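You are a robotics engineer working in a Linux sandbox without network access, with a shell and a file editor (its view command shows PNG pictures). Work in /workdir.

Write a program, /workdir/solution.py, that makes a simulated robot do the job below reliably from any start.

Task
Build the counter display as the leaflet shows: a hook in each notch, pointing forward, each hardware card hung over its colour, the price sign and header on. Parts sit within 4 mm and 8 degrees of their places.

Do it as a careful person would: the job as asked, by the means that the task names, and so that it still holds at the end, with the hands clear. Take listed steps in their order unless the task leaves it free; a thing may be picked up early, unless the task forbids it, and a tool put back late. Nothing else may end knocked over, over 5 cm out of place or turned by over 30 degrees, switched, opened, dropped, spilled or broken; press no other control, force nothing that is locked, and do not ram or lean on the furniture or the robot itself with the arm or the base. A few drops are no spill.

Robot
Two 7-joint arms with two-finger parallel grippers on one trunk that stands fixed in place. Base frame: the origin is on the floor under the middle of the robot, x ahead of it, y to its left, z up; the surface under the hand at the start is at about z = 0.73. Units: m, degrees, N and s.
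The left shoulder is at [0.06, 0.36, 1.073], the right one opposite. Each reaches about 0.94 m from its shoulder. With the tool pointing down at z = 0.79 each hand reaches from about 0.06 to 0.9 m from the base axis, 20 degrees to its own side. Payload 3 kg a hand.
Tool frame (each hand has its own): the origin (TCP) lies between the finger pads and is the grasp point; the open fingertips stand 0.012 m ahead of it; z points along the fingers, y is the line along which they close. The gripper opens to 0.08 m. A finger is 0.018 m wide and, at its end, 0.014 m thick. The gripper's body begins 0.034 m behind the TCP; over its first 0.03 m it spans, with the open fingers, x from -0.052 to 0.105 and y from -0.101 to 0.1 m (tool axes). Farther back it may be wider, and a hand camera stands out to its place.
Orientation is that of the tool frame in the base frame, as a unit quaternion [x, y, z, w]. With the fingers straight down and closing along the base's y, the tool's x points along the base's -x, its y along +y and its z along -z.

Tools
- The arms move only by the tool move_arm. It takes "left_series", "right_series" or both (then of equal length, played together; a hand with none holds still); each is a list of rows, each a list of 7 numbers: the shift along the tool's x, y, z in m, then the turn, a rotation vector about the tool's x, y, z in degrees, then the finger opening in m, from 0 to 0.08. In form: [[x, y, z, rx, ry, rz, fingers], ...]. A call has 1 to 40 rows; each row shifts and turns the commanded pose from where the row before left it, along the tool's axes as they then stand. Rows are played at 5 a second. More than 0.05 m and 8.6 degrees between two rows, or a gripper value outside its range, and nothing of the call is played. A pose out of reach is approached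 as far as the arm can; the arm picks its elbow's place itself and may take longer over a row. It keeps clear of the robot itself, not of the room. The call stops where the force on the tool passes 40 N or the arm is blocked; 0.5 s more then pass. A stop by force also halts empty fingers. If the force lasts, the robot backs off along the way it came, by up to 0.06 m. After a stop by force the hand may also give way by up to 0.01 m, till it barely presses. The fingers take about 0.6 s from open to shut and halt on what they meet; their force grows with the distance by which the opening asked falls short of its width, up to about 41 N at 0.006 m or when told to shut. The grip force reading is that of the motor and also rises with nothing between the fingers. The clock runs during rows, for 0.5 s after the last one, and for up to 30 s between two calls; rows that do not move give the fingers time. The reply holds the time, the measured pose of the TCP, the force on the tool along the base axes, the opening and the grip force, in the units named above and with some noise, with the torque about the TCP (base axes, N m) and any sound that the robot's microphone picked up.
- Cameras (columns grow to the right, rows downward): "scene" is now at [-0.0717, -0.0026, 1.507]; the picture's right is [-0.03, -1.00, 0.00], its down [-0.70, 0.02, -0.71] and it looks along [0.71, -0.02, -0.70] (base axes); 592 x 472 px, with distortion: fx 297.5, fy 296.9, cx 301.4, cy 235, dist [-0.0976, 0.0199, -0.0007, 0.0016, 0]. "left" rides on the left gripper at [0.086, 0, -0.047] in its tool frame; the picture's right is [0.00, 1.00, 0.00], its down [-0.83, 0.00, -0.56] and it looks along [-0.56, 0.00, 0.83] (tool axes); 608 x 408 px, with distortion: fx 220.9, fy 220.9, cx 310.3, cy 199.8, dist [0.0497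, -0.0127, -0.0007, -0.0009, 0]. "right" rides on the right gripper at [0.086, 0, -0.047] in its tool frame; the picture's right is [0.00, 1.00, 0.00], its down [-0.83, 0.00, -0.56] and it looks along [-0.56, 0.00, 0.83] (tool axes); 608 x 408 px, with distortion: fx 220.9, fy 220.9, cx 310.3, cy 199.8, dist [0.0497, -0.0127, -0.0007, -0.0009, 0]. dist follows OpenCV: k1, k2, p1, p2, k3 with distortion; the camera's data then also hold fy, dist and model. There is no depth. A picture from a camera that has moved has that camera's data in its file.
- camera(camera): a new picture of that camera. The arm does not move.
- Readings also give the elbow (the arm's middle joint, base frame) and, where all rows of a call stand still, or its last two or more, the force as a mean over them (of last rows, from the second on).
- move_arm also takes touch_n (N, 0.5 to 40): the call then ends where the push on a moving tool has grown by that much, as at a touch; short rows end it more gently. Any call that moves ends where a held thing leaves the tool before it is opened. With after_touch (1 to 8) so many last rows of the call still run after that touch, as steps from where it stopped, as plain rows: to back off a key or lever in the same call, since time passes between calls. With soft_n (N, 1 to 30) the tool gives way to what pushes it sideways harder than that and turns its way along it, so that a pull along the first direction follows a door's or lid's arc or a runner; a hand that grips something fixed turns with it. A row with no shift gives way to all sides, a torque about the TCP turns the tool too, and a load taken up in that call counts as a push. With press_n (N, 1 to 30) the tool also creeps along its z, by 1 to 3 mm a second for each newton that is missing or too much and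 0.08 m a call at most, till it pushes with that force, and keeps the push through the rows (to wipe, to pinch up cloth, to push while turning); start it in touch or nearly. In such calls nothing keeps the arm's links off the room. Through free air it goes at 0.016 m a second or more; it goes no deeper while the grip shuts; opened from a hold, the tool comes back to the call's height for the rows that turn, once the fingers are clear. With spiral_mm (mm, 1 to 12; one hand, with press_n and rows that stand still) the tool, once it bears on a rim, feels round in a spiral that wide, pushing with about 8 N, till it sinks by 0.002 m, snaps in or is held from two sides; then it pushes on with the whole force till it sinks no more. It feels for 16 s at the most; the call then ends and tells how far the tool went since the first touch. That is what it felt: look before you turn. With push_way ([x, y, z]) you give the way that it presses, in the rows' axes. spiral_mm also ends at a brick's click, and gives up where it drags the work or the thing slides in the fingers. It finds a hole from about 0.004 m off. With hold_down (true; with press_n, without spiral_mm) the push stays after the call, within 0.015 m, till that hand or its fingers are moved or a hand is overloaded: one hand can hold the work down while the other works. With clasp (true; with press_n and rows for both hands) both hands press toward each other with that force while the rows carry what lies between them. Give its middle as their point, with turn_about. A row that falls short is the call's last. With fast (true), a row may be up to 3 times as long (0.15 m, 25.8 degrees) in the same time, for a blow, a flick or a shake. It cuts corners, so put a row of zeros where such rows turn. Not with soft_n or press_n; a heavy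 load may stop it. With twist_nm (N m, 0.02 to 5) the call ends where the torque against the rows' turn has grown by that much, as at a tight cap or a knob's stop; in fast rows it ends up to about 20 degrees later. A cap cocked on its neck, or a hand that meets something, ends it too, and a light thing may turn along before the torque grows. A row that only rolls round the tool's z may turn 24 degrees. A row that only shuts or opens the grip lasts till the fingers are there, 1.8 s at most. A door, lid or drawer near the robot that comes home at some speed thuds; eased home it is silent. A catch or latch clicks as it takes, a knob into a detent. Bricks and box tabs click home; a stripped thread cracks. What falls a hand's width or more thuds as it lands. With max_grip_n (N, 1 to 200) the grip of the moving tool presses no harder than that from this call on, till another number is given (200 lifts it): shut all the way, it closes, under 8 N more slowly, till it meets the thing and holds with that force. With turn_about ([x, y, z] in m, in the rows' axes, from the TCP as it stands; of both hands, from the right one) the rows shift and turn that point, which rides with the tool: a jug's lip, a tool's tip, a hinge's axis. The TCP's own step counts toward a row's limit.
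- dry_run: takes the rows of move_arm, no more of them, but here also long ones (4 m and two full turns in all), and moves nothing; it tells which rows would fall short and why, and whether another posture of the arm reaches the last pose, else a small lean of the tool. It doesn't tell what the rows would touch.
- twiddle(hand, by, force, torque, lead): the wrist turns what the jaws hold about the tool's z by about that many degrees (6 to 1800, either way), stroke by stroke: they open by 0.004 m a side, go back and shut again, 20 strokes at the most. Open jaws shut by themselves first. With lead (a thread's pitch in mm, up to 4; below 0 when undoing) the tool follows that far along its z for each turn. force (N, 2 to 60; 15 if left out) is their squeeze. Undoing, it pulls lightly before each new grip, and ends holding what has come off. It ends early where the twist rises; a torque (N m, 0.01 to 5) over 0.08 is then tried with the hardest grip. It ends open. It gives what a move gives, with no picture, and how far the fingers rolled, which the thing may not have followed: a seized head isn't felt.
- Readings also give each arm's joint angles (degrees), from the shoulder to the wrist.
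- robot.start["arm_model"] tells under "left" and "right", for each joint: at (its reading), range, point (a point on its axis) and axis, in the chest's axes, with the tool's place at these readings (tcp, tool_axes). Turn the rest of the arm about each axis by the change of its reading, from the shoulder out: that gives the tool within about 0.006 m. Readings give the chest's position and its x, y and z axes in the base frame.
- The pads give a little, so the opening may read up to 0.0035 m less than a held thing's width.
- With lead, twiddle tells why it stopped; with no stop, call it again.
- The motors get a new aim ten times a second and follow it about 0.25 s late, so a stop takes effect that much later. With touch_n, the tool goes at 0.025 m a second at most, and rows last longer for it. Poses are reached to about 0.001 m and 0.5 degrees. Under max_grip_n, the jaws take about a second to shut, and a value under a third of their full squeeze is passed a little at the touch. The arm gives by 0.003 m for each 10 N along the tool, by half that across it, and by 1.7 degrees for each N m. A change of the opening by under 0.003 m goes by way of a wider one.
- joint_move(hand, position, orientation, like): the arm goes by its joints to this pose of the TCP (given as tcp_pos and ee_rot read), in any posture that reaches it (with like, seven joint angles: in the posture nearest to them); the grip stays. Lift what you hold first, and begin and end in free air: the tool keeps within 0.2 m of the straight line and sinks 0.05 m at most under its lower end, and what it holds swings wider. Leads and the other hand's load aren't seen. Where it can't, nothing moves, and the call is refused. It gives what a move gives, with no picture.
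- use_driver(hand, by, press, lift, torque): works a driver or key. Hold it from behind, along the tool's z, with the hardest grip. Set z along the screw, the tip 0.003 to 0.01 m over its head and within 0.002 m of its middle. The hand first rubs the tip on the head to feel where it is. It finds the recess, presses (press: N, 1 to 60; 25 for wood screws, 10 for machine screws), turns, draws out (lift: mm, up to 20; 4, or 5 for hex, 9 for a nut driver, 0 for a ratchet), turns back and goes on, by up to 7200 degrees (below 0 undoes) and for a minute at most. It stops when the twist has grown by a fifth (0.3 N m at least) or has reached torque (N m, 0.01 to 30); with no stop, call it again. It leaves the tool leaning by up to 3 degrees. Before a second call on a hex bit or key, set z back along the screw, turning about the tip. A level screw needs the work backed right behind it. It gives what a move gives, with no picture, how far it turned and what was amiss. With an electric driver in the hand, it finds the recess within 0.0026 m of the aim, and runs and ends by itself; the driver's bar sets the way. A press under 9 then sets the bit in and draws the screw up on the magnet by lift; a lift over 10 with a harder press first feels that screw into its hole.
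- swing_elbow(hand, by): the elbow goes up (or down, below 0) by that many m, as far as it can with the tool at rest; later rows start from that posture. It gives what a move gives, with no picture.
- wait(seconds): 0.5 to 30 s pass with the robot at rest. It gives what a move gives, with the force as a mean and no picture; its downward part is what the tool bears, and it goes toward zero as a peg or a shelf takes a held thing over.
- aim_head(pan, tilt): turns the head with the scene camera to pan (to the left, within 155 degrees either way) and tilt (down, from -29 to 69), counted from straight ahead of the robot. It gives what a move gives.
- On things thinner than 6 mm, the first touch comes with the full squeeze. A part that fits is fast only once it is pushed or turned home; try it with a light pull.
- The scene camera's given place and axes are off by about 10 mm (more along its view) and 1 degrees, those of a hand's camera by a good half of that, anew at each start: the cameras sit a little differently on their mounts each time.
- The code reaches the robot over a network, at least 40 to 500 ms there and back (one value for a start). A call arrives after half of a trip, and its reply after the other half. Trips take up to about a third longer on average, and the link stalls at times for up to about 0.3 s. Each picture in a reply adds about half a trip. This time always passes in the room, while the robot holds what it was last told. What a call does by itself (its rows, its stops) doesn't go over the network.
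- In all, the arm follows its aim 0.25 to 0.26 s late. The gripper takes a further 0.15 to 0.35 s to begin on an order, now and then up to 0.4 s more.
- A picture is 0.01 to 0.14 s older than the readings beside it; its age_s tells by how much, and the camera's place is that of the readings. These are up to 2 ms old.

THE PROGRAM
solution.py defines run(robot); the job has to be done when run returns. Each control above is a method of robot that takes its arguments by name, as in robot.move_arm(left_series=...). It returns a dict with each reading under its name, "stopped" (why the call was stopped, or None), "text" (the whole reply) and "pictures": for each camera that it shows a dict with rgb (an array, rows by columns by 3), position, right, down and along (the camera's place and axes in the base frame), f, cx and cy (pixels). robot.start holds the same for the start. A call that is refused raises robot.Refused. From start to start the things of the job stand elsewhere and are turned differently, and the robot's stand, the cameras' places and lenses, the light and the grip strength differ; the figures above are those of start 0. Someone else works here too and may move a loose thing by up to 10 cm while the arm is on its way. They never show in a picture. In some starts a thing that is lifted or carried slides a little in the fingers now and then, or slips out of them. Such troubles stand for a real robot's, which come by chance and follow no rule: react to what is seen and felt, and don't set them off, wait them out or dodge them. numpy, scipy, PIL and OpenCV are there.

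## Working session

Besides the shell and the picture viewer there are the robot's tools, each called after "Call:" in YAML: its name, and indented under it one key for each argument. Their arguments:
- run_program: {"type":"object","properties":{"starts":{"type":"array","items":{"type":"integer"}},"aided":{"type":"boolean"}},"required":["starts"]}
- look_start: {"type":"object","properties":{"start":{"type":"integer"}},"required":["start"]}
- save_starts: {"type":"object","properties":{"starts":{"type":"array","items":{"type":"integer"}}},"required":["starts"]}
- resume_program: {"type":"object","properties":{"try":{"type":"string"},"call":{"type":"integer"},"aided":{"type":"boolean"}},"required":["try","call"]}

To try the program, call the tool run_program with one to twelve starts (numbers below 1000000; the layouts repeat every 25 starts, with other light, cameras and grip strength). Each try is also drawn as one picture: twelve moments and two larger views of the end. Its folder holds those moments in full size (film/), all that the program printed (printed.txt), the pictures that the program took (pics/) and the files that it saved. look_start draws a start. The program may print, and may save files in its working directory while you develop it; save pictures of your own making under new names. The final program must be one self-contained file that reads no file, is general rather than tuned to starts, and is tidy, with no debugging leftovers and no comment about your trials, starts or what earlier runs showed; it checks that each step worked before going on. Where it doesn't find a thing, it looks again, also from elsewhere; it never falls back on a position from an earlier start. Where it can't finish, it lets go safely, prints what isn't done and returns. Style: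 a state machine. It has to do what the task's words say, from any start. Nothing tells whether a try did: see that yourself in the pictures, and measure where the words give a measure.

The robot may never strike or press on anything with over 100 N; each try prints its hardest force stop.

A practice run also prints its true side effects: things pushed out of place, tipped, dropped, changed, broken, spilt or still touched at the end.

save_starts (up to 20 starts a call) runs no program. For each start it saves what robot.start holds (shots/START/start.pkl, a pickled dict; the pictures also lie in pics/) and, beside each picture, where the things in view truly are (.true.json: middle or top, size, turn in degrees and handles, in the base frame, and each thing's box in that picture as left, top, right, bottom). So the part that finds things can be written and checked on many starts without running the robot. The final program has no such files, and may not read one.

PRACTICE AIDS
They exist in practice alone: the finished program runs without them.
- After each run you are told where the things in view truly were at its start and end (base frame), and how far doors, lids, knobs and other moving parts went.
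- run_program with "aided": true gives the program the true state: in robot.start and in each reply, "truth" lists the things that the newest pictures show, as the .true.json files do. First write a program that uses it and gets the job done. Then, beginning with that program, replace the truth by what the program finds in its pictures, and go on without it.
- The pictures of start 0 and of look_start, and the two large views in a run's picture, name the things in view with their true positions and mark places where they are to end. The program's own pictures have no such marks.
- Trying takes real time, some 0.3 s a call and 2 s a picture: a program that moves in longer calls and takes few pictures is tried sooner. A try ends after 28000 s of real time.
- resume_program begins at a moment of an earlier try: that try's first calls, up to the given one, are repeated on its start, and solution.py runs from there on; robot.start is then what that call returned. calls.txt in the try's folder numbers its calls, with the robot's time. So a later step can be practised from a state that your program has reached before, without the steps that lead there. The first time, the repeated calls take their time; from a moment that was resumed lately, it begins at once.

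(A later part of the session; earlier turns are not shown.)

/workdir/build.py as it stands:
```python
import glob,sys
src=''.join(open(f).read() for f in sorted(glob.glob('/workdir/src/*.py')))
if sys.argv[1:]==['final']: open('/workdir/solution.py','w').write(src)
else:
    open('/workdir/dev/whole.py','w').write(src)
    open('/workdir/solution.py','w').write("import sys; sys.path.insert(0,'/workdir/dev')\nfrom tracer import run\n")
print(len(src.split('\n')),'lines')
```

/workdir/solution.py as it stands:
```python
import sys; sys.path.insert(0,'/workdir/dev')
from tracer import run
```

```bash
cd /workdir; ls; cat dev/opts.json; ls dev/resume.txt dev/STOP 2>&1; wc -l src/*.py
```

```text
build.py
dev
mon.py
pics
runs
shots
solution.py
src
start0
tr.py
tr2.py
up.py
v
{"troubles":8,"seconds":4500}
ls: cannot access 'dev/resume.txt': No such file or directory
ls: cannot access 'dev/STOP': No such file or directory
   113 src/a_geom.py
   109 src/b_kin.py
   180 src/c_shape.py
   199 src/d_kit.py
   261 src/e_view.py
   189 src/f_world.py
   349 src/f_z_find.py
   244 src/g_arm.py
   403 src/h_plan.py
   279 src/i_eyes.py
   310 src/j_build.py
  2636 total
```

```bash
cd /workdir; cat src/j_build.py
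```

```text
# ---------------------------------------------------------------- the job

State = enum.Enum("State", "SURVEY SEARCH CHOOSE DRAG APPROACH GRIP LIFT ROUTE CARRY WATCH ALIGN INSERT TRUE_UP "
                           "SET_DOWN RELEASE VERIFY RECOVER INSPECT FINISH DONE")

MOST_SETBACKS, MOST_TROUBLES, MOST_SEARCHES, MOST_ROUTES = 24, 40, 4, 6
NUDGES = np.array([(0, 0), (0, 0), (1, 0), (-1, 0), (0, 1), (0, -1), (2, 0), (-2, 0), (1, 1), (-1, -1), (1, -1), (-1, 1)]) * 1.2


class Builder:
    """The state machine. Each state is a method that does one step, checks it and names the next state."""

    def __init__(self, robot):
        self.world = World()
        self.rig = Rig(robot, self.world)
        self.eyes, self.strategy = Eyes(self.rig), Strategy(self.rig)
        self.plan = self.leg = self.way_out = None
        self.surveys = self.searches = self.troubles = self.routes = self.nudges = 0
        self.inspected = False

    def run(self, state=State.SURVEY):
        while state is not State.DONE:
            try:
                state = getattr(self, state.name.lower())()
            except Trouble as trouble:
                print(f"{state.name.lower()}: {trouble}")
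                self.troubles += 1
                state = State.DONE if state is State.FINISH else State.RECOVER if self.troubles < MOST_TROUBLES else State.FINISH
        undone = [place.name for place in self.world.places if not place.part]
        print("Not done: " + ", ".join(undone) if undone else "The display is built.")

    @property
    def arm(self):
        return self.leg.arm

    @property
    def part(self):
        return self.leg.part

    @property
    def place(self):
        return self.leg.destination.place

    def survey(self):
        for arm in self.rig.arms:
            arm.park()
        self.surveys += 1
        look = self.eyes.first_survey if self.world.leaflet.pose is None else self.eyes.survey
        look(scatter=0.05 * (self.surveys > 1))
        return State.CHOOSE

    def search(self):
        """Seek the lost parts: first round where they were last seen, then all over the table."""
        self.searches += 1
        lost = [part for part in self.world.parts if part.pose is None and part.last_seen is not None and not part.missing]
        if self.searches > 1 or not lost:
            return State.SURVEY
        self.eyes.look_around(apply(lost[0].last_seen, lost[0].shape.middle))
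        return State.CHOOSE

    def choose(self):
        self.leg = None
        lost = [part for part in self.world.parts if part.pose is None and not part.missing]
        if lost and self.searches < MOST_SEARCHES:
            return State.SEARCH
        for part in lost:
            part.missing = True
        self.searches = self.routes = self.nudges = 0
        empty = [place for place in self.world.places if not place.part]
        due = next((place for place in empty if place.kind is empty[0].kind and place.setbacks < MOST_SETBACKS), None)
        if due is None:
            return State.FINISH if self.inspected else State.INSPECT
        self.inspected = False
        errand = self.strategy.errand(due)
        if errand:
            due.setbacks += 1
            self.plan, self.leg = errand
            return State.APPROACH
        self.leg = self.strategy.last_resort(due)
        due.setbacks += MOST_SETBACKS // (6 if self.leg else 2)
        return State.DRAG if self.leg else State.SURVEY

    def drag(self):
        """Press the shut fingertips on the part, draw it toward the robot, and see where it has got to."""
        arm, part, way = self.arm, self.part, self.leg.destination.way[0] * (1, 1, 0)
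        arm.other.park()
        arm.fingers(0)
        arm.travel(self.leg.postures[0])
        over = part.pose @ self.leg.grip.poses[0]
        if arm.feel(over, force=2) or arm.feel(moved(over, -0.025 * Z), step=0.0013, force=2):
            arm.glide(moved(arm.aim, way), step=0.002, press_n=3, push_way=(-arm.pose[2, :3]).tolist())
            part.pose = moved(part.pose, way)
        arm.feel(moved(arm.pose, 0.02 * Z), force=10)
        arm.withdraw(STANDOFF)
        self.eyes.look_around(part.middle)
        return State.CHOOSE

    def missed(self, why):
        self.part.misses.append(self.leg.grip.takes[0])
        return Trouble(f"the {self.part.name} {why}")

    def approach(self):
        """Bring the open hand up to the part, and see that the part is where it was thought to be."""
        arm, part, grip, expected = self.arm, self.part, self.leg.grip, self.part.pose
        arm.other.park()
        postures, costs = arm.reach(site_of(self.world, part).paths(grip.takes), self.world.obstacles(part))
        arm.fingers(grip.spans[0] + 2 * FINGER_SPARE)
        way = arm.route(postures[0, 0]) if np.isfinite(costs[0]) else None
        if way is None:
            raise self.missed("is out of reach")
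        arm.follow(way)
        self.eyes.glance(arm)
        self.eyes.locate(part, busy=arm)
        if part.pose is None or not within(part.miss(expected), 0.0035, 6):
            self.world.take_stock()
            return State.CHOOSE
        arm.other.park()
        if arm.feel(part.pose @ grip.takes[0] @ shift(z=-0.028)):
            raise self.missed("is not free to be taken")
        self.eyes.shoot(arm).play = 0.1
        if not self.eyes.confirm(part, least=-0.6) or not within(part.miss(expected), 0.005, 9):
            raise self.missed("is not where it was")
        return State.GRIP

    def grip(self):
        arm, part, grip = self.arm, self.part, self.leg.grip
        target = part.pose @ grip.takes[0]
        if arm.feel(target @ shift(z=-0.004)) or arm.feel(target, step=0.0013, force=3):
            if (inv(target) @ arm.pose)[2, 3] < -0.003:
                raise self.missed("is not free to be taken")
            arm.glide(arm.pose @ shift(z=-0.0004))
        else:
            arm.settle(target, 0.0005)
        arm.fingers(0)
        width, straight, askew = arm.width, grip.widths[0], grip.spans[0]
        if not max(straight - 0.0037, 0.4 * straight) < width < askew + 0.002:
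            arm.fingers(max(askew, width) + 2 * FINGER_SPARE)
            raise self.missed(f"is not in the fingers as it should be: they stand at {1000 * width:.1f} mm")
        self.way_out = site_of(self.world, part).way
        self.world.vacate(part)
        tool = between(grip.poses[0], grip.takes[0], np.clip((width - straight) / (askew - straight + 1e-6), 0, 1))
        arm.hold(part, grip.but(widths=np.maximum(grip.widths, width)), tool @ shift(z=(inv(target) @ arm.pose)[2, 3]))
        return State.LIFT

    def lift(self):
        start = self.arm.pose
        if self.arm.feel(*[moved(start, offset) for offset in self.way_out], force=10):
            self.arm.feel(start)
            self.arm.release()
            raise self.missed("is caught on something")
        self.eyes.check_hold(self.arm)
        return State.ROUTE

    def route(self):
        """See where the part can go as it now sits in the fingers; after many attempts, any free spot will do."""
        self.routes += 1
        planner = self.strategy.planner(self.part)
        errand = first_of([functools.partial(planner.onward, self.leg.destination), self.plan] * (self.routes <= MOST_ROUTES)
                          + [planner.anywhere] * (self.routes <= MOST_ROUTES + 3))
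        if not errand:
            self.let_go(self.arm)
            raise Trouble(f"there is nowhere to bring the {self.part.name}")
        self.leg = errand[1]
        return State.CARRY

    def carry(self):
        self.arm.other.park()
        self.arm.travel(self.leg.postures[-1])
        if not within(self.eyes.check_hold(self.arm), 0.003, 5):
            return State.ROUTE
        return State.WATCH if self.place else State.SET_DOWN

    def watch(self):
        """Let the other hand look on while the part goes in."""
        arm, site = self.arm, self.leg.destination
        room = sum((arm.links(q) + arm.hand().carried(T) for q, T in zip(self.leg.postures, site.paths(arm.grip.poses)[0])), Boxes())
        self.eyes.watch(arm, site, room)
        return State.ALIGN if within(self.eyes.check_hold(arm, self.place), 0.003, 5) else State.ROUTE

    def tool_for(self, offset):
        """The tool's pose with the held part at this offset from its seat, and nudged as it is to be by now."""
        nudge = NUDGES[self.nudges % len(NUDGES)] @ np.diag(self.place.play)[self.place.play > 0]
        return self.part.nearest(self.world.seat(self.place) @ pose(offset + nudge)) @ self.arm.grip.poses[0]

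    def back_out(self, way):
        """Draw the part out of its place along what is left of this way."""
        depth = np.linalg.norm(self.arm.pose[:3, 3] - self.tool_for(0)[:3, 3])
        self.arm.feel(*[self.tool_for(offset) for offset in way if np.linalg.norm(offset) > depth], force=15)

    def align(self):
        """Line the part up with its place by sight, just before it would touch."""
        arm, mouth = self.arm, self.place.way[-2]
        if not arm.feel(self.tool_for(mouth)):
            arm.settle(self.tool_for(mouth))
            if within(self.eyes.check_hold(arm, self.place), 0.003, 5):
                arm.settle(self.tool_for(mouth))
                return State.INSERT
        self.back_out(self.place.way)
        return State.ROUTE

    def insert(self):
        """Feel the part in, and see that it is in; if it meets a rim, try a little to the side."""
        arm, place = self.arm, self.place
        way = (*place.way[-3::-1], Z * (place.drop or -0.007))
        arm.feel(*[self.tool_for(offset) for offset in way], step=0.0015, force=place.force)
        if gap(arm.pose, self.tool_for(Z * place.drop))[0] < 0.0045:
            self.eyes.check_hold(arm, place)
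            if place.kind is CARD:
                arm.feel(self.tool_for(Z * place.drop), step=0.0015, force=place.force)
            if within(self.part.miss(self.world.seat(place) @ shift(z=place.drop)), 0.0045, 7):
                return State.TRUE_UP if place.kind in (CROSSBAR, HEADER) else State.RELEASE
        self.back_out(place.way[:-1])
        self.nudges += 1
        if self.nudges >= len(NUDGES):
            raise self.missed("does not go into its place")
        return State.ALIGN

    def true_up(self):
        """Rock the posts back and upright again: with their feet at the front of the sockets, the cards cannot lean them."""
        arm, back = self.arm, self.world.plinth[:3, 0]
        upright = moved(arm.pose, back * (back @ (apply(self.world.plinth @ self.place.home, self.part.shape.middle) - self.part.middle)))
        arm.feel(moved(upright, 0.0055 * back + 0.001 * Z), step=0.0008, force=4)
        arm.glide(moved(upright, 0.0005 * back), step=0.0015)
        return State.RELEASE

    def set_down(self):
        target = self.leg.destination.pose @ self.arm.grip.poses[0]
        if not self.arm.feel(moved(target, 0.005 * Z), force=3):
            self.arm.feel(moved(target, -0.015 * Z), step=0.0013, force=2.5)
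        return State.RELEASE

    def release(self):
        self.arm.release()
        if self.arm.withdraw(STANDOFF):
            raise Trouble("the hand has met something as it drew back")
        return State.VERIFY

    def verify(self):
        """See that the part has come to rest where it should."""
        part, place, let_go = self.part, self.place, self.part.pose
        self.eyes.glance(self.arm)
        if place:
            part.pose = part.nearest(self.world.rest(place))
            self.eyes.gauge(place, {})
        self.eyes.locate(part, let_go)
        if part.pose is None:
            raise Trouble(f"the {part.name} is not where it was let go")
        if place:
            place.tries += 1
            well = self.eyes.sits_well(part, place, place.tries < 3)
            if not well:
                self.eyes.look_at_part(part)
                well = self.eyes.sits_well(part, place, place.tries < 3)
            if well:
                place.fill(part)
            else:
                print(f"the {part.name} sits badly and is taken again")
        return State.CHOOSE

    def recover(self):
        """Get the hands free, with any part set down, and have a fresh look."""
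        leg = self.leg
        if leg and leg.arm.load:
            if self.place:
                self.back_out(self.place.way)
            leg.arm.feel(moved(leg.arm.pose, 0.02 * Z))
            self.routes = max(self.routes, MOST_ROUTES)
            return State.ROUTE
        self.leg = None
        if self.world.leaflet.pose is None:
            return State.SURVEY
        if leg and not leg.arm.parked_now():
            leg.arm.withdraw(0.05)
            if leg.part.pose is not None:
                self.eyes.look_around(leg.part.middle)
        return State.CHOOSE

    def let_go(self, arm):
        """Lower the held part till it touches, and open the fingers."""
        part = arm.load
        arm.feel(moved(arm.pose, Z * (TABLE_HEIGHT - apply(part.pose, part.shape.corners)[:, 2].min())), force=3)
        arm.release()
        self.world.lose(part)

    def inspect(self):
        """Look the finished display over."""
        self.eyes.views = []
        for side in (1, 1, -1, -1):
            self.eyes.look_at(apply(self.world.board, [(0.04, side * y, z) for y in (0.03, 0.1, 0.15) for z in (0.05, 0.13, 0.19)]), 0.22)
        self.eyes.update([place.part for place in self.world.places if place.part])
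        for place in self.world.places:
            if place.part and place.kind is CARD and not self.eyes.sits_well(place.part, place, strictly=False):
                place.part = None
        self.inspected = True
        return State.CHOOSE

    def finish(self):
        for arm in self.rig.arms:
            if arm.load:
                self.let_go(arm)
                arm.withdraw(STANDOFF)
        for arm in self.rig.arms:
            arm.park()
        return State.DONE


def run(robot):
    Builder(robot).run()
```

```bash
cd /workdir; python build.py; cd dev; (time timeout 560 python mock.py 0 > /tmp/m0.txt 2>&1) 2>&1 | grep real & (time timeout 560 python mock.py 18 > /tmp/m18.txt 2>&1) 2>&1 | grep real; wait; tail -n 12 /tmp/m0.txt; echo; tail -n 25 /tmp/m18.txt
```

```text
2637 lines
real	0m0.862s
real	0m1.154s
```

```bash
cd /workdir; cat src/g_arm.py
```

```text
# ---------------------------------------------------------------- moving the arms

class Rig:
    """The robot with its latest readings."""

    def __init__(self, robot, world):
        self.robot, self.world, self.readings = robot, world, robot.start
        self.arms = [Arm(self, "left"), Arm(self, "right")]
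        self.arms[0].other, self.arms[1].other = self.arms[::-1]

    def ask(self, control, **arguments):
        """Run one control and tell why it stopped early, if it did."""
        try:
            self.readings = getattr(self.robot, control)(**arguments)
        except self.robot.Refused as refusal:
            raise Trouble(f"{control} was refused: {refusal}") from None
        return self.readings["stopped"]


class Arm:
    """One arm. `aim` is the commanded pose; `load` is the part that it holds, and `grip` tells how."""

    def __init__(self, rig, side):
        self.rig, self.world, self.side, self.other = rig, rig.world, side, None
        start = rig.readings
        self.chain = Chain(start["arm_model"][side], pose(start["chest position"], np.array(start["chest axes"]).T))
        self.outward = -self.chain.inward * Y
        self.aim, self.opening = self.pose, float(np.clip(self.width, 0, 0.08))
        self.load = self.grip = None
        parked = frame(self.chain.shoulder + (0.36, 0, -0.02) + 0.12 * self.outward, -Z, -X)
        self.parked = self.chain.solve(parked, self.chain.seeds(parked[None])[0, :1], 100)[0][0]

    def reading(self, name):
        return self.rig.readings[f"{self.side}_{name}"]

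    @property
    def pose(self):
        return pose(self.reading("tcp_pos"), Rotation.from_quat(self.reading("ee_rot")).as_matrix())

    @property
    def posture(self):
        return np.radians(self.reading("joint angles"))

    @property
    def width(self):
        return self.reading("grip_width")

    @property
    def force(self):
        return np.array(self.reading("ft_force"))

    def hand(self):
        """The hand and what it holds, in the tool frame."""
        if self.load is None:
            return hand_boxes(self.width)
        return hand_boxes(self.width) + self.load.shape.solid.carried(inv(self.grip.poses[0]))

    def links(self, posture=None):
        centres = self.chain.balls((self.posture if posture is None else posture)[None])[0]
        return Boxes([pose(c) for c in centres], np.outer(self.chain.ball_radii, np.ones(3)) * 0.9, Paint.ROBOT)

    def body(self):
        return self.links() + hand_boxes(self.width).carried(self.pose)

    def link_room(self, Q, obstacles):
        centres = self.chain.balls(Q)
        return (obstacles.distance(centres.reshape(-1, 3)).reshape(len(Q), -1) - self.chain.ball_radii).min(1)

    def room(self, Q, obstacles):
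        """Least gap between the arm, with its load, and the obstacles in each posture."""
        return np.minimum(self.link_room(Q, obstacles), self.hand().gaps(self.chain.tool(Q), obstacles, 0.04))

    def reach(self, paths, obstacles, start=None):
        """For each path of tool poses, the best postures to follow it with and their cost (infinite if none)."""
        if start is None:
            seeds = self.chain.seeds(paths[:, 0])
            seeds = np.concatenate([seeds, np.tile(self.posture, (len(paths), 1, 1))], 1)
        else:
            seeds = np.tile(start, (len(paths), 1, 1))
        count = seeds.shape[1]
        Q = np.repeat(seeds.reshape(-1, 1, 7), paths.shape[1], 1)
        cost = np.zeros(len(Q))
        live = np.arange(len(Q))
        for k in range(paths.shape[1]):
            if not len(live):
                break
            before = Q[live, max(k - 1, 0)]
            Q[live, k], good = self.chain.solve(paths[live // count, k], before)
            if k or start is not None:
                good &= np.abs(Q[live, k] - before).max(1) < np.radians(50)
            room = self.link_room(Q[live, k], obstacles)
            cost[live] = np.maximum(cost[live], self.chain.strain(Q[live, k]) + np.maximum(0.03 - room, 0) * 30)
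            live = live[good & (room > 0.006)]
        cost = np.where(np.isin(np.arange(len(Q)), live), cost, np.inf) + 0.1 * np.abs(Q[:, 0] - self.posture).max(1)
        best = cost.reshape(-1, count).argmin(1) + count * np.arange(len(paths))
        return Q[best], cost[best]

    def vias(self, posture):
        """Postures some way up, back or to the side from this one."""
        T = self.chain.tool(posture[None])[0]
        home = unit((self.chain.shoulder - T[:3, 3]) * (1, 1, 0))
        offsets = [rise * Z + pull * home + side * np.cross(Z, home)
                   for rise, pull in ((0.06, 0), (0.12, 0), (0.12, 0.05), (0.2, 0.02), (0.2, 0.12), (0.03, 0.12), (0.3, 0.2))
                   for side in (0, -0.07, 0.07)] + [-0.08 * T[:3, 2], 0.06 * (Z - T[:3, 2])]
        postures, good = self.chain.solve(np.array([moved(T, offset) for offset in offsets]), np.tile(posture, (len(offsets), 1)))
        return postures[good]

    def route(self, goal):
        """Postures that lead to the goal with room to spare, if there are any."""
        if np.abs(goal - self.posture).max() < np.radians(0.3):
            return []
        obstacles = self.world.obstacles(self.load) + self.other.body()
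        ends = np.array([self.posture, goal])
        end_points, end_room = self.chain.tool(ends)[:, :3, 3], self.room(ends, obstacles)
        middle = ends.mean(0) * (1, 0, 1, 0, 1, 1, 1) + np.radians([[0, a, 0, b, 0, 0, 0] for a, b in ((0, 100), (15, 85))])
        nodes = np.vstack([ends, *map(self.vias, ends), middle, self.parked])
        lengths = np.abs(nodes[:, None] - nodes) @ (0.8, 0.8, 0.5, 0.6, 0.3, 0.3, 0.2)

        def toll(a, b):
            """Nothing for a stretch with ample room, more for a tight one; less room will do near the ends."""
            Q = np.linspace(nodes[a], nodes[b], 3 + int(lengths[a, b] / 0.015))
            away = np.linalg.norm(self.chain.tool(Q)[:, None, :3, 3] - end_points, axis=2)
            room, least = self.room(Q, obstacles), np.minimum(0.7 * end_room, end_room - 0.001)
            return next((cost for cost, growth, ample in ((0, 0.2, 0.03), (0.5, 0.04, 0.014))
                         if (room > np.minimum((least + growth * away).min(1), ample)).all()), np.inf)

        costs, tried = lengths + 0.3, set()
        while True:
            total, onward = dijkstra(costs, indices=1, return_predecessors=True)
            if np.isinf(total[0]):
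                return None
            way = [0]
            while way[-1] != 1:
                way.append(onward[way[-1]])
            untried = [(a, b) for a, b in zip(way, way[1:]) if {(a, b), (b, a)}.isdisjoint(tried)]
            if not untried:
                return nodes[way[1:]]
            a, b = min(untried, key=min)
            tried.add((a, b))
            costs[[a, b], [b, a]] += toll(a, b)

    def follow(self, way):
        """Go through the postures; with a load in short stretches, as the robot may pick a way of its own for long ones."""
        for posture in way:
            poses = self.chain.tool(np.linspace(self.posture, posture, 9))
            turning = sum(gap(a, b)[1] for a, b in zip(poses, poses[1:])) if self.load else 0
            for stop in np.linspace(self.posture, posture, 2 + int(turning / 65))[1:]:
                self.swing(stop)

    def travel(self, goal):
        """Go to a posture by the joints, round all that is known to stand in the way."""
        way = self.route(goal)
        if way is None:
            raise Trouble(f"the {self.side} arm finds no free way")
        self.follow(way)

    def swing(self, posture):
        """Move straight by the joints; where the robot will not, go by halves and in the end by rows."""
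        start = self.posture
        poses = self.chain.tool(np.linspace(start, posture, 9))
        points, target = poses[:, :3, 3], poses[-1]
        bulge = np.linalg.norm(points - np.linspace(points[0], points[-1], 9), axis=1).max()
        try:
            if bulge > 0.15 or points[:, 2].min() < points[[0, -1], 2].min() - 0.035:
                raise Trouble("the way bends too much for one move")
            stopped = self.rig.ask("joint_move", hand=self.side, position=target[:3, 3].tolist(),
                                   orientation=Rotation.from_matrix(target[:3, :3]).as_quat().tolist(),
                                   like=np.degrees(posture).tolist())
        except Trouble:
            if np.abs(posture - start).max() > np.radians(30):
                self.swing((start + posture) / 2)
                return self.swing(posture)
            stopped = self.glide(*poses[2::2])
        else:
            self.arrive(target, stopped)
        if stopped or gap(self.pose, target)[0] > 0.01:
            raise Trouble(f"the {self.side} arm was stopped on its way: {stopped}")

    def parked_now(self):
        return np.abs(self.parked - self.posture).max() < np.radians(8)

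    def park(self):
        if not self.parked_now():
            self.travel(self.parked)

    def arrive(self, target, stopped):
        """Keep track of the commanded pose and of the load after a move."""
        distance, degrees = gap(self.pose, target)
        self.aim = self.pose if stopped or distance > 0.004 or degrees > 2 else target
        if self.load is not None:
            self.load.pose = self.pose @ inv(self.grip.poses[0])
            if self.width < 0.4 * self.grip.widths[0]:
                lost, self.load = self.load, None
                self.world.lose(lost)
                raise Trouble(f"the {lost.name} has slipped out of the {self.side} hand")

    def glide(self, *targets, step=0.02, opening=None, **options):
        """Move the tool in straight lines through the targets; tells why it stopped early, if it did."""
        self.opening = self.opening if opening is None else float(min(opening, 0.08))
        poses = [self.aim]
        for target in targets:
            distance, degrees = gap(poses[-1], target)
            count = int(max(1, np.ceil(distance / step), np.ceil(degrees / 6)))
            poses += [between(poses[-1], target, (k + 1) / count) for k in range(count)]
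        for first in range(0, len(poses) - 1, 40):
            stretch = poses[first:first + 41]
            steps = [untwist(inv(a) @ b) for a, b in zip(stretch, stretch[1:])]
            rows = [[*v[:3].tolist(), *np.degrees(v[3:]).tolist(), self.opening] for v in steps]
            stopped = self.rig.ask("move_arm", **{f"{self.side}_series": rows}, **options)
            self.arrive(stretch[-1], stopped)
            if stopped:
                return stopped
        return None

    def settle(self, target, within=0.0003):
        """Take out what is left of the tool's lag behind a pose in free air."""
        for _ in range(3):
            distance, degrees = gap(self.pose, target)
            if distance < within and degrees < 0.25:
                break
            self.glide(self.aim @ inv(self.pose) @ target)

    def feel(self, *targets, step=0.004, force=5):
        """Move so that the tool truly passes through the targets, and end at a touch; tells whether it touched."""
        lag = self.aim @ inv(self.pose)
        return bool(self.glide(*[lag @ target for target in targets], step=step, touch_n=force))

    def fingers(self, opening):
        if abs(min(opening, 0.08) - self.opening) > 5e-4:
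            self.glide(self.aim, opening=opening)

    def withdraw(self, distance):
        return distance > 0 and self.feel(self.pose @ shift(z=-distance), step=0.005, force=8)

    def hold(self, part, grip, tool):
        """Note that the fingers hold a part, with the tool at this pose in its frame."""
        self.load, part.pose = part, self.pose @ inv(tool)
        self.grip = grip.but(poses=tool[None], spans=grip.widths)

    def release(self):
        self.load = None
        self.fingers(self.grip.widths[0] + 2 * FINGER_SPARE)
```

```bash
cd /workdir; cat src/i_eyes.py
```

```text
# ---------------------------------------------------------------- looking

# Where the left camera stands, what it looks at (mm, in the board's frame) and where its picture's down points.
HIGH_VIEWS = [((-250, 400, 310), (-90, 380, 0), X), ((-30, 330, 300), (20, 100, 0), -Y), ((110, 400, 330), (110, 380, 0), -X),
              ((90, 130, 330), (70, 100, 0), -X), ((-150, 80, 330), (-120, 80, 0), -X), ((-170, 200, 300), (50, 150, 0), X),
              ((-50, 20, 300), (0, 220, 0), Y)]
CLOSE_VIEWS = [((30, 130, 170), (55, 20, 16), -Y), ((30, 20, 190), (55, 20, 16), -X), ((-20, -40, 160), (55, 40, 16), X + Y)]
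SIGHT_WAYS = np.array([(turn(Z, round_about) @ turn(Y, -up))[:3, 0]
                       for up in (5, 20, 35, 50, 65, 80) for round_about in range(0, 360, 20)])
SIGHT_FRAMES = np.array([[frame(0, -way, np.cross(way, Z)) @ turn(Z, roll) for roll in range(0, 360, 45)] for way in SIGHT_WAYS])


class Eyes:
    """Takes pictures and keeps the world in step with them; `views` holds those since a part was last moved."""

    def __init__(self, rig):
        self.rig, self.world, self.views = rig, rig.world, []
        pictures = rig.readings["pictures"]
        self.lenses = {camera: Lens(picture) for camera, picture in pictures.items()}
        self.mounts = {arm: inv(arm.pose) @ given_pose(pictures[arm.side]) for arm in rig.arms}
        self.random = np.random.default_rng(0)

    def picture(self, camera, blockers):
        view = View(self.rig.robot.camera(camera=camera)["pictures"][camera], self.lenses[camera], blockers)
        view.weigh_colours(self.world.drawn())
        return view

    def shoot(self, arm):
        view = self.picture(arm.side, finger_boxes(arm.width).carried(arm.pose) + arm.other.body())
        self.views = self.views[-19:] + [view]
        return view

    def glance(self, arm):
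        """Fresh views: from a working arm, whose readings or load set the frame, and from the other one if that is watching."""
        self.views = []
        self.shoot(arm).play = 1.5 if arm.load else 0.1
        if not arm.other.parked_now():
            self.shoot(arm.other).play = 4

    def point(self, arm, cameras, shunned=Boxes()):
        """Bring a hand's camera to the first of these poses that the arm can get to; tells whether there was one."""
        tools = cameras @ inv(self.mounts[arm])
        tools = tools[np.isfinite(arm.chain.ease(tools))]
        obstacles = self.world.obstacles() + arm.other.body() + shunned
        batches = (some[arm.hand().gaps(some, obstacles, 0.03) > 0.018][:24] for some in np.array_split(tools, 1 + len(tools) // 50))
        reached = (arm.reach(some[:, None], obstacles) for some in batches if len(some))
        for posture in itertools.islice((q for postures, costs in reached for q in postures[costs < 2.5][:2, 0]), 4):
            way = arm.route(posture)
            if way is not None:
                arm.follow(way)
                return True
        return False

    def tour(self, stops, scatter=0.0):
        """Take a picture with each hand from each of the stops, or from as near to it as there is room."""
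        for arm in self.rig.arms:
            mirror = np.array([1, arm.outward[1], 1])
            for eye, target, down in stops:
                eye, target = apply(self.world.board, np.array([eye, target]) * mirror / 1000)
                eye += scatter * self.random.uniform(-1, 1, 3) * (1, 1, 0)
                home = unit((arm.chain.shoulder - eye) * (1, 1, 0))
                shifts = sorted((rise * Z + pull * home for rise in np.arange(0, 0.1, 0.015) for pull in np.arange(0, 0.2, 0.02)),
                                key=np.linalg.norm)
                if self.point(arm, np.array([frame(eye + v, target - eye - v, np.cross(down * mirror, target - eye - v))
                                             for v in shifts])):
                    self.shoot(arm)
            arm.park()

    def vantages(self, arm, points, distance, screens, across):
        """Camera poses and their merits, the best first: from where the points are in sight and have not been seen yet.

        `across` is a line along which a look would tell most, if there is one."""
        middle = points.mean(0)
        earlier = [view.eye - middle for view in self.views if view.project(middle)[1]]
        novelty = [min([angle(way, other) for other in earlier if np.linalg.norm(other) < 1.6 * distance] + [50]) / 50
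                   for way in SIGHT_WAYS]
        in_sight = [1 - screens.hide(points, middle + distance * way).mean() for way in SIGHT_WAYS]
        merits = 3 * np.array(in_sight) + 1.5 * np.array(novelty) + 0.5 * SIGHT_WAYS[:, 2] + np.abs(SIGHT_WAYS @ across)
        further = np.array([1, 1.25, 1.55])[:, None, None]
        cameras = (SIGHT_FRAMES @ np.array([shift(z=-distance * factor) for factor in further.ravel()])[:, None, None])
        cameras = moved(cameras.reshape(-1, 4, 4), middle)
        tools = cameras @ inv(self.mounts[arm])
        merits = (np.broadcast_to(merits[:, None] - 1.5 * further, (3, *SIGHT_FRAMES.shape[:2])).ravel() + arm.chain.ease(tools)
                  + 0.15 * np.einsum("nij,ij->n", tools[:, :3, :3], arm.pose[:3, :3])
                  - np.linalg.norm(tools[:, :3, 3] - arm.pose[:3, 3], axis=1))
        order = np.argsort(-merits)[:900]
        return cameras[order], merits[order]

    def look_at(self, points, distance, part=None, busy=None):
        """Take one more picture of the points, which may lie on a part; a busy arm stays where it is meanwhile."""
        screens = (self.world.drawn(part) + (busy.body() if busy else Boxes())).grown(-0.002)
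        options = [(arm, *self.vantages(arm, points, distance, screens, 0 * Z)) for arm in self.rig.arms if arm is not busy]
        for arm, cameras, _ in sorted(options, key=lambda option: -option[2][0]):
            if not busy:
                arm.other.park()
            if self.point(arm, cameras, busy.body().grown(0.02) if busy else Boxes()):
                self.shoot(arm)
                break

    def look_at_part(self, part, busy=None):
        self.look_at(part.marks(), 0.12 + 0.4 * np.ptp(part.shape.corners), part, busy)

    def watch(self, arm, site, room):
        """Bring the other hand's camera to where it sees the held part and its site, but keeps out of the room."""
        part = arm.load
        screens = (self.world.drawn(part) + arm.body()).grown(-0.002)
        cameras, _ = self.vantages(arm.other, np.vstack([part.marks(), part.marks(site.pose)]),
                                   0.15 + 0.3 * np.ptp(part.shape.corners), screens, arm.pose[:3, 1])
        self.point(arm.other, cameras, room.grown(0.015))

    def find_board(self):
        """Find the plinth roughly: with the head's camera, turned this way and that, or else with a hand's."""
        level = TABLE_HEIGHT - BOARD.low[2] + (PLINTH_TOP + 1) / 1000
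        for pan, tilt in ((0, 45), (0, 35), (20, 45), (-20, 45), (0, 58)):
            self.rig.ask("aim_head", pan=pan, tilt=tilt)
            found = find_patches(self.picture("scene", Boxes()), level)
            if found:
                return found[0]
        for arm, ahead in itertools.product(self.rig.arms, (0.75, 0.6, 0.9)):
            eye, target = np.array([0.45, 0, 1.15]) + 0.1 * arm.outward, np.array([ahead, 0, level])
            arm.other.park()
            found = self.point(arm, frame(eye, target - eye, -Y)[None]) and find_patches(self.shoot(arm), level)
            if found:
                return found[0]
        raise Trouble("the plinth is nowhere to be seen")

    def calibrate(self, roughly):
        """Find where the board lies and how the hands' cameras sit, from the plinth in all the views."""
        if roughly:
            level = apply(self.world.board, Z * (PLINTH_TOP + 1) / 1000)[2]
            sightings = [(view, *patch) for view in self.views for found in [find_patches(view, level)] if found for patch in found[1]]
            if min(sum(view.lens is self.lenses[arm.side] for view, _, _ in sightings) for arm in self.rig.arms) < 8:
                self.world.board = None
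                raise Trouble("the hands' cameras see too little of the plinth")
            self.world.board = align_patches(self.world.board, sightings)
        plinth = Guess(PLINTH, self.world.board, spread_of(5, (0.01, 0.01, 1)))
        adjust([plinth], self.views, self.world.shown(), lenses=[self.lenses[arm.side] for arm in self.rig.arms])
        self.world.board = self.world.plinth = plinth.pose
        for view in self.views:
            view.weigh_colours(self.world.drawn())

    def first_survey(self, scatter):
        """Find the board, the leaflet and the parts, and how the cameras sit."""
        if self.world.board is None:
            self.world.board = self.find_board()
        self.views = []
        self.tour(HIGH_VIEWS, scatter)
        self.calibrate(roughly=True)
        self.world.leaflet.pose = Finder(self.world, self.world.leaflet, self.views).leaflet().pose
        doubtful = self.seek_lost()
        self.tour(CLOSE_VIEWS)
        self.calibrate(roughly=False)
        for part in self.world.known(self.world.leaflet):
            self.confirm(part)
        for part in doubtful:
            self.inspect(part)
        self.world.take_stock()

    def survey(self, scatter):
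        """Look over the whole table again."""
        self.views = []
        self.tour(HIGH_VIEWS, scatter)
        self.update(self.world.known(self.world.leaflet))

    def look_around(self, point):
        """Look at the surroundings of a point, and at the board below it, from three sides."""
        self.views = []
        below = np.r_[point[:2], self.world.board[2, 3] + 0.01]
        ring = np.array([below + 0.07 * turn(Z, degrees)[:3, 0] for degrees in range(0, 360, 30)] + 4 * [point])
        for _ in range(3):
            self.look_at(ring, 0.22)
        self.update([part for part in self.world.known(self.world.leaflet) if part.solid.distance(ring).min() < 0.06])

    def update(self, parts):
        """Check those of the parts that the views show, and seek all that are lost."""
        shown = [part for part in parts if not self.world.bears(part) and Finder(self.world, part, self.views).shows()]
        unsure = [part for part in shown if not self.confirm(part)]
        doubtful = self.seek_lost()
        for part in unsure:
            self.locate(part)
        for part in doubtful:
            self.inspect(part)
        self.world.take_stock()

    def confirm(self, part, *other_poses, least=0.0):
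        """Whether the views bear out that the part is about where it is thought to be; if so, its pose is refined."""
        finder = Finder(self.world, part, self.views)
        guess = finder.follow(*other_poses)
        if not guess:
            return False
        doubt = guess.doubt(part.shape.corners)
        has_moved = np.linalg.norm(part.marks(guess.pose) - part.marks(), axis=1).max() > 0.003 + doubt
        if finder.trust(guess) < (1 if has_moved else least):
            return False
        if has_moved or doubt < 0.0015:
            part.pose = guess.pose
        return True

    def locate(self, part, *other_poses, busy=None):
        """Make sure where a part is: in doubt with more looks, and then by a search. It is lost if that fails."""
        for least in (0.3, 0.1):
            if self.confirm(part, *other_poses, least=least):
                return
            self.look_at_part(part, busy)
        if not self.confirm(part, *other_poses):
            self.search(part)

    def search(self, part):
        """Seek a part all over the views; tells how far the find is to be trusted."""
        finder = Finder(self.world, part, self.views)
        seats = [self.world.rest(place) for place in self.world.places
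                 if place.takes(part) and place.carried() and place.part in (None, part)]
        guess = finder.search([T for T in (part.pose, part.last_seen) if T is not None][:1] + seats + finder.seeds(10))
        if guess:
            part.pose = guess.pose
        else:
            self.world.lose(part)
        return finder.trust(guess)

    def seek_lost(self):
        """Seek the lost parts; gives the finds that are in doubt."""
        return [part for part in self.world.parts if part.pose is None and 0 < self.search(part) < 1]

    def inspect(self, part):
        """Have a closer look at a part, from two sides, and fit it afresh."""
        for _ in range(2):
            self.look_at_part(part)
        self.search(part)

    def follow_droop(self, place):
        """Note how far the hook in a place has drooped under the weight of the cards."""
        hook, fits = place.part, []
        for degrees in (0, -2.5, 2.5, 5):
            guess = Guess(hook.shape, place.found @ turn(Y, -degrees), spread_of(1.2, 1), place.found)
            adjust([guess], self.views, self.world.shown(hook))
            fits.append((guess.edge_support - 20 * bool(degrees), guess.first))
        place.found = max(fits, key=lambda fit: fit[0])[1]

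    def gauge(self, place, guesses):
        """Fit the plinth, what carries a place and these guesses (by part) to the views, and the views to each other."""
        for support in place.supports:
            if support.kind is HOOK:
                self.follow_droop(support)
            spread = spread_of(1.2, 1.5 if support.kind is HOOK else 0.3)
            guesses = {**guesses, support.part: Guess(support.part.shape, support.found, spread)}
        plinth = Guess(PLINTH, self.world.board, spread_of((1.2, 1.2, 0.8), 0.15), self.world.board @ place.home)
        self.views = adjust([plinth, *guesses.values()], self.views, self.world.shown(*guesses))
        self.world.plinth = plinth.pose
        for part, guess in guesses.items():
            part.pose = guess.pose

    def check_hold(self, arm, place=None):
        """Measure how the held part sits in the fingers, and where a place is; tells how far the part has slid."""
        part, before = arm.load, arm.load.pose
        self.glance(arm)
        if place:
            self.gauge(place, {})
        finder = Finder(self.world, part, self.views)
        guess = finder.in_hand(arm.pose, arm.grip)
        has_slid = not within(part.miss(guess.pose), 0.0015, 2.5)
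        if has_slid and finder.trust(guess) > (0.5 if len(self.views) == 1 else -0.3):
            part.pose = guess.pose
        if place:
            self.gauge(place, {part: pinched(part.shape, part.pose, arm.pose, arm.grip, 1)})
        arm.hold(part, arm.grip, inv(part.pose) @ arm.pose)
        return part.miss(before)

    def sits_well(self, part, place, strictly):
        """Whether the views show a part in its place; strictly, with some of the tolerance to spare."""
        if part.miss(self.world.rest(place))[0] > 0.012:
            return False
        self.gauge(place, {part: Finder(self.world, part, []).loosely(part.pose, 1)})
        rest = self.world.rest(place)
        if not strictly:
            return within(part.miss(rest), *TOLERANCE)
        sideways = abs(apply(inv(rest), part.middle)[1])
        return within(part.miss(rest), *np.multiply(TOLERANCE, 0.75)) and (part.kind is not POST or sideways < 0.0015)
```

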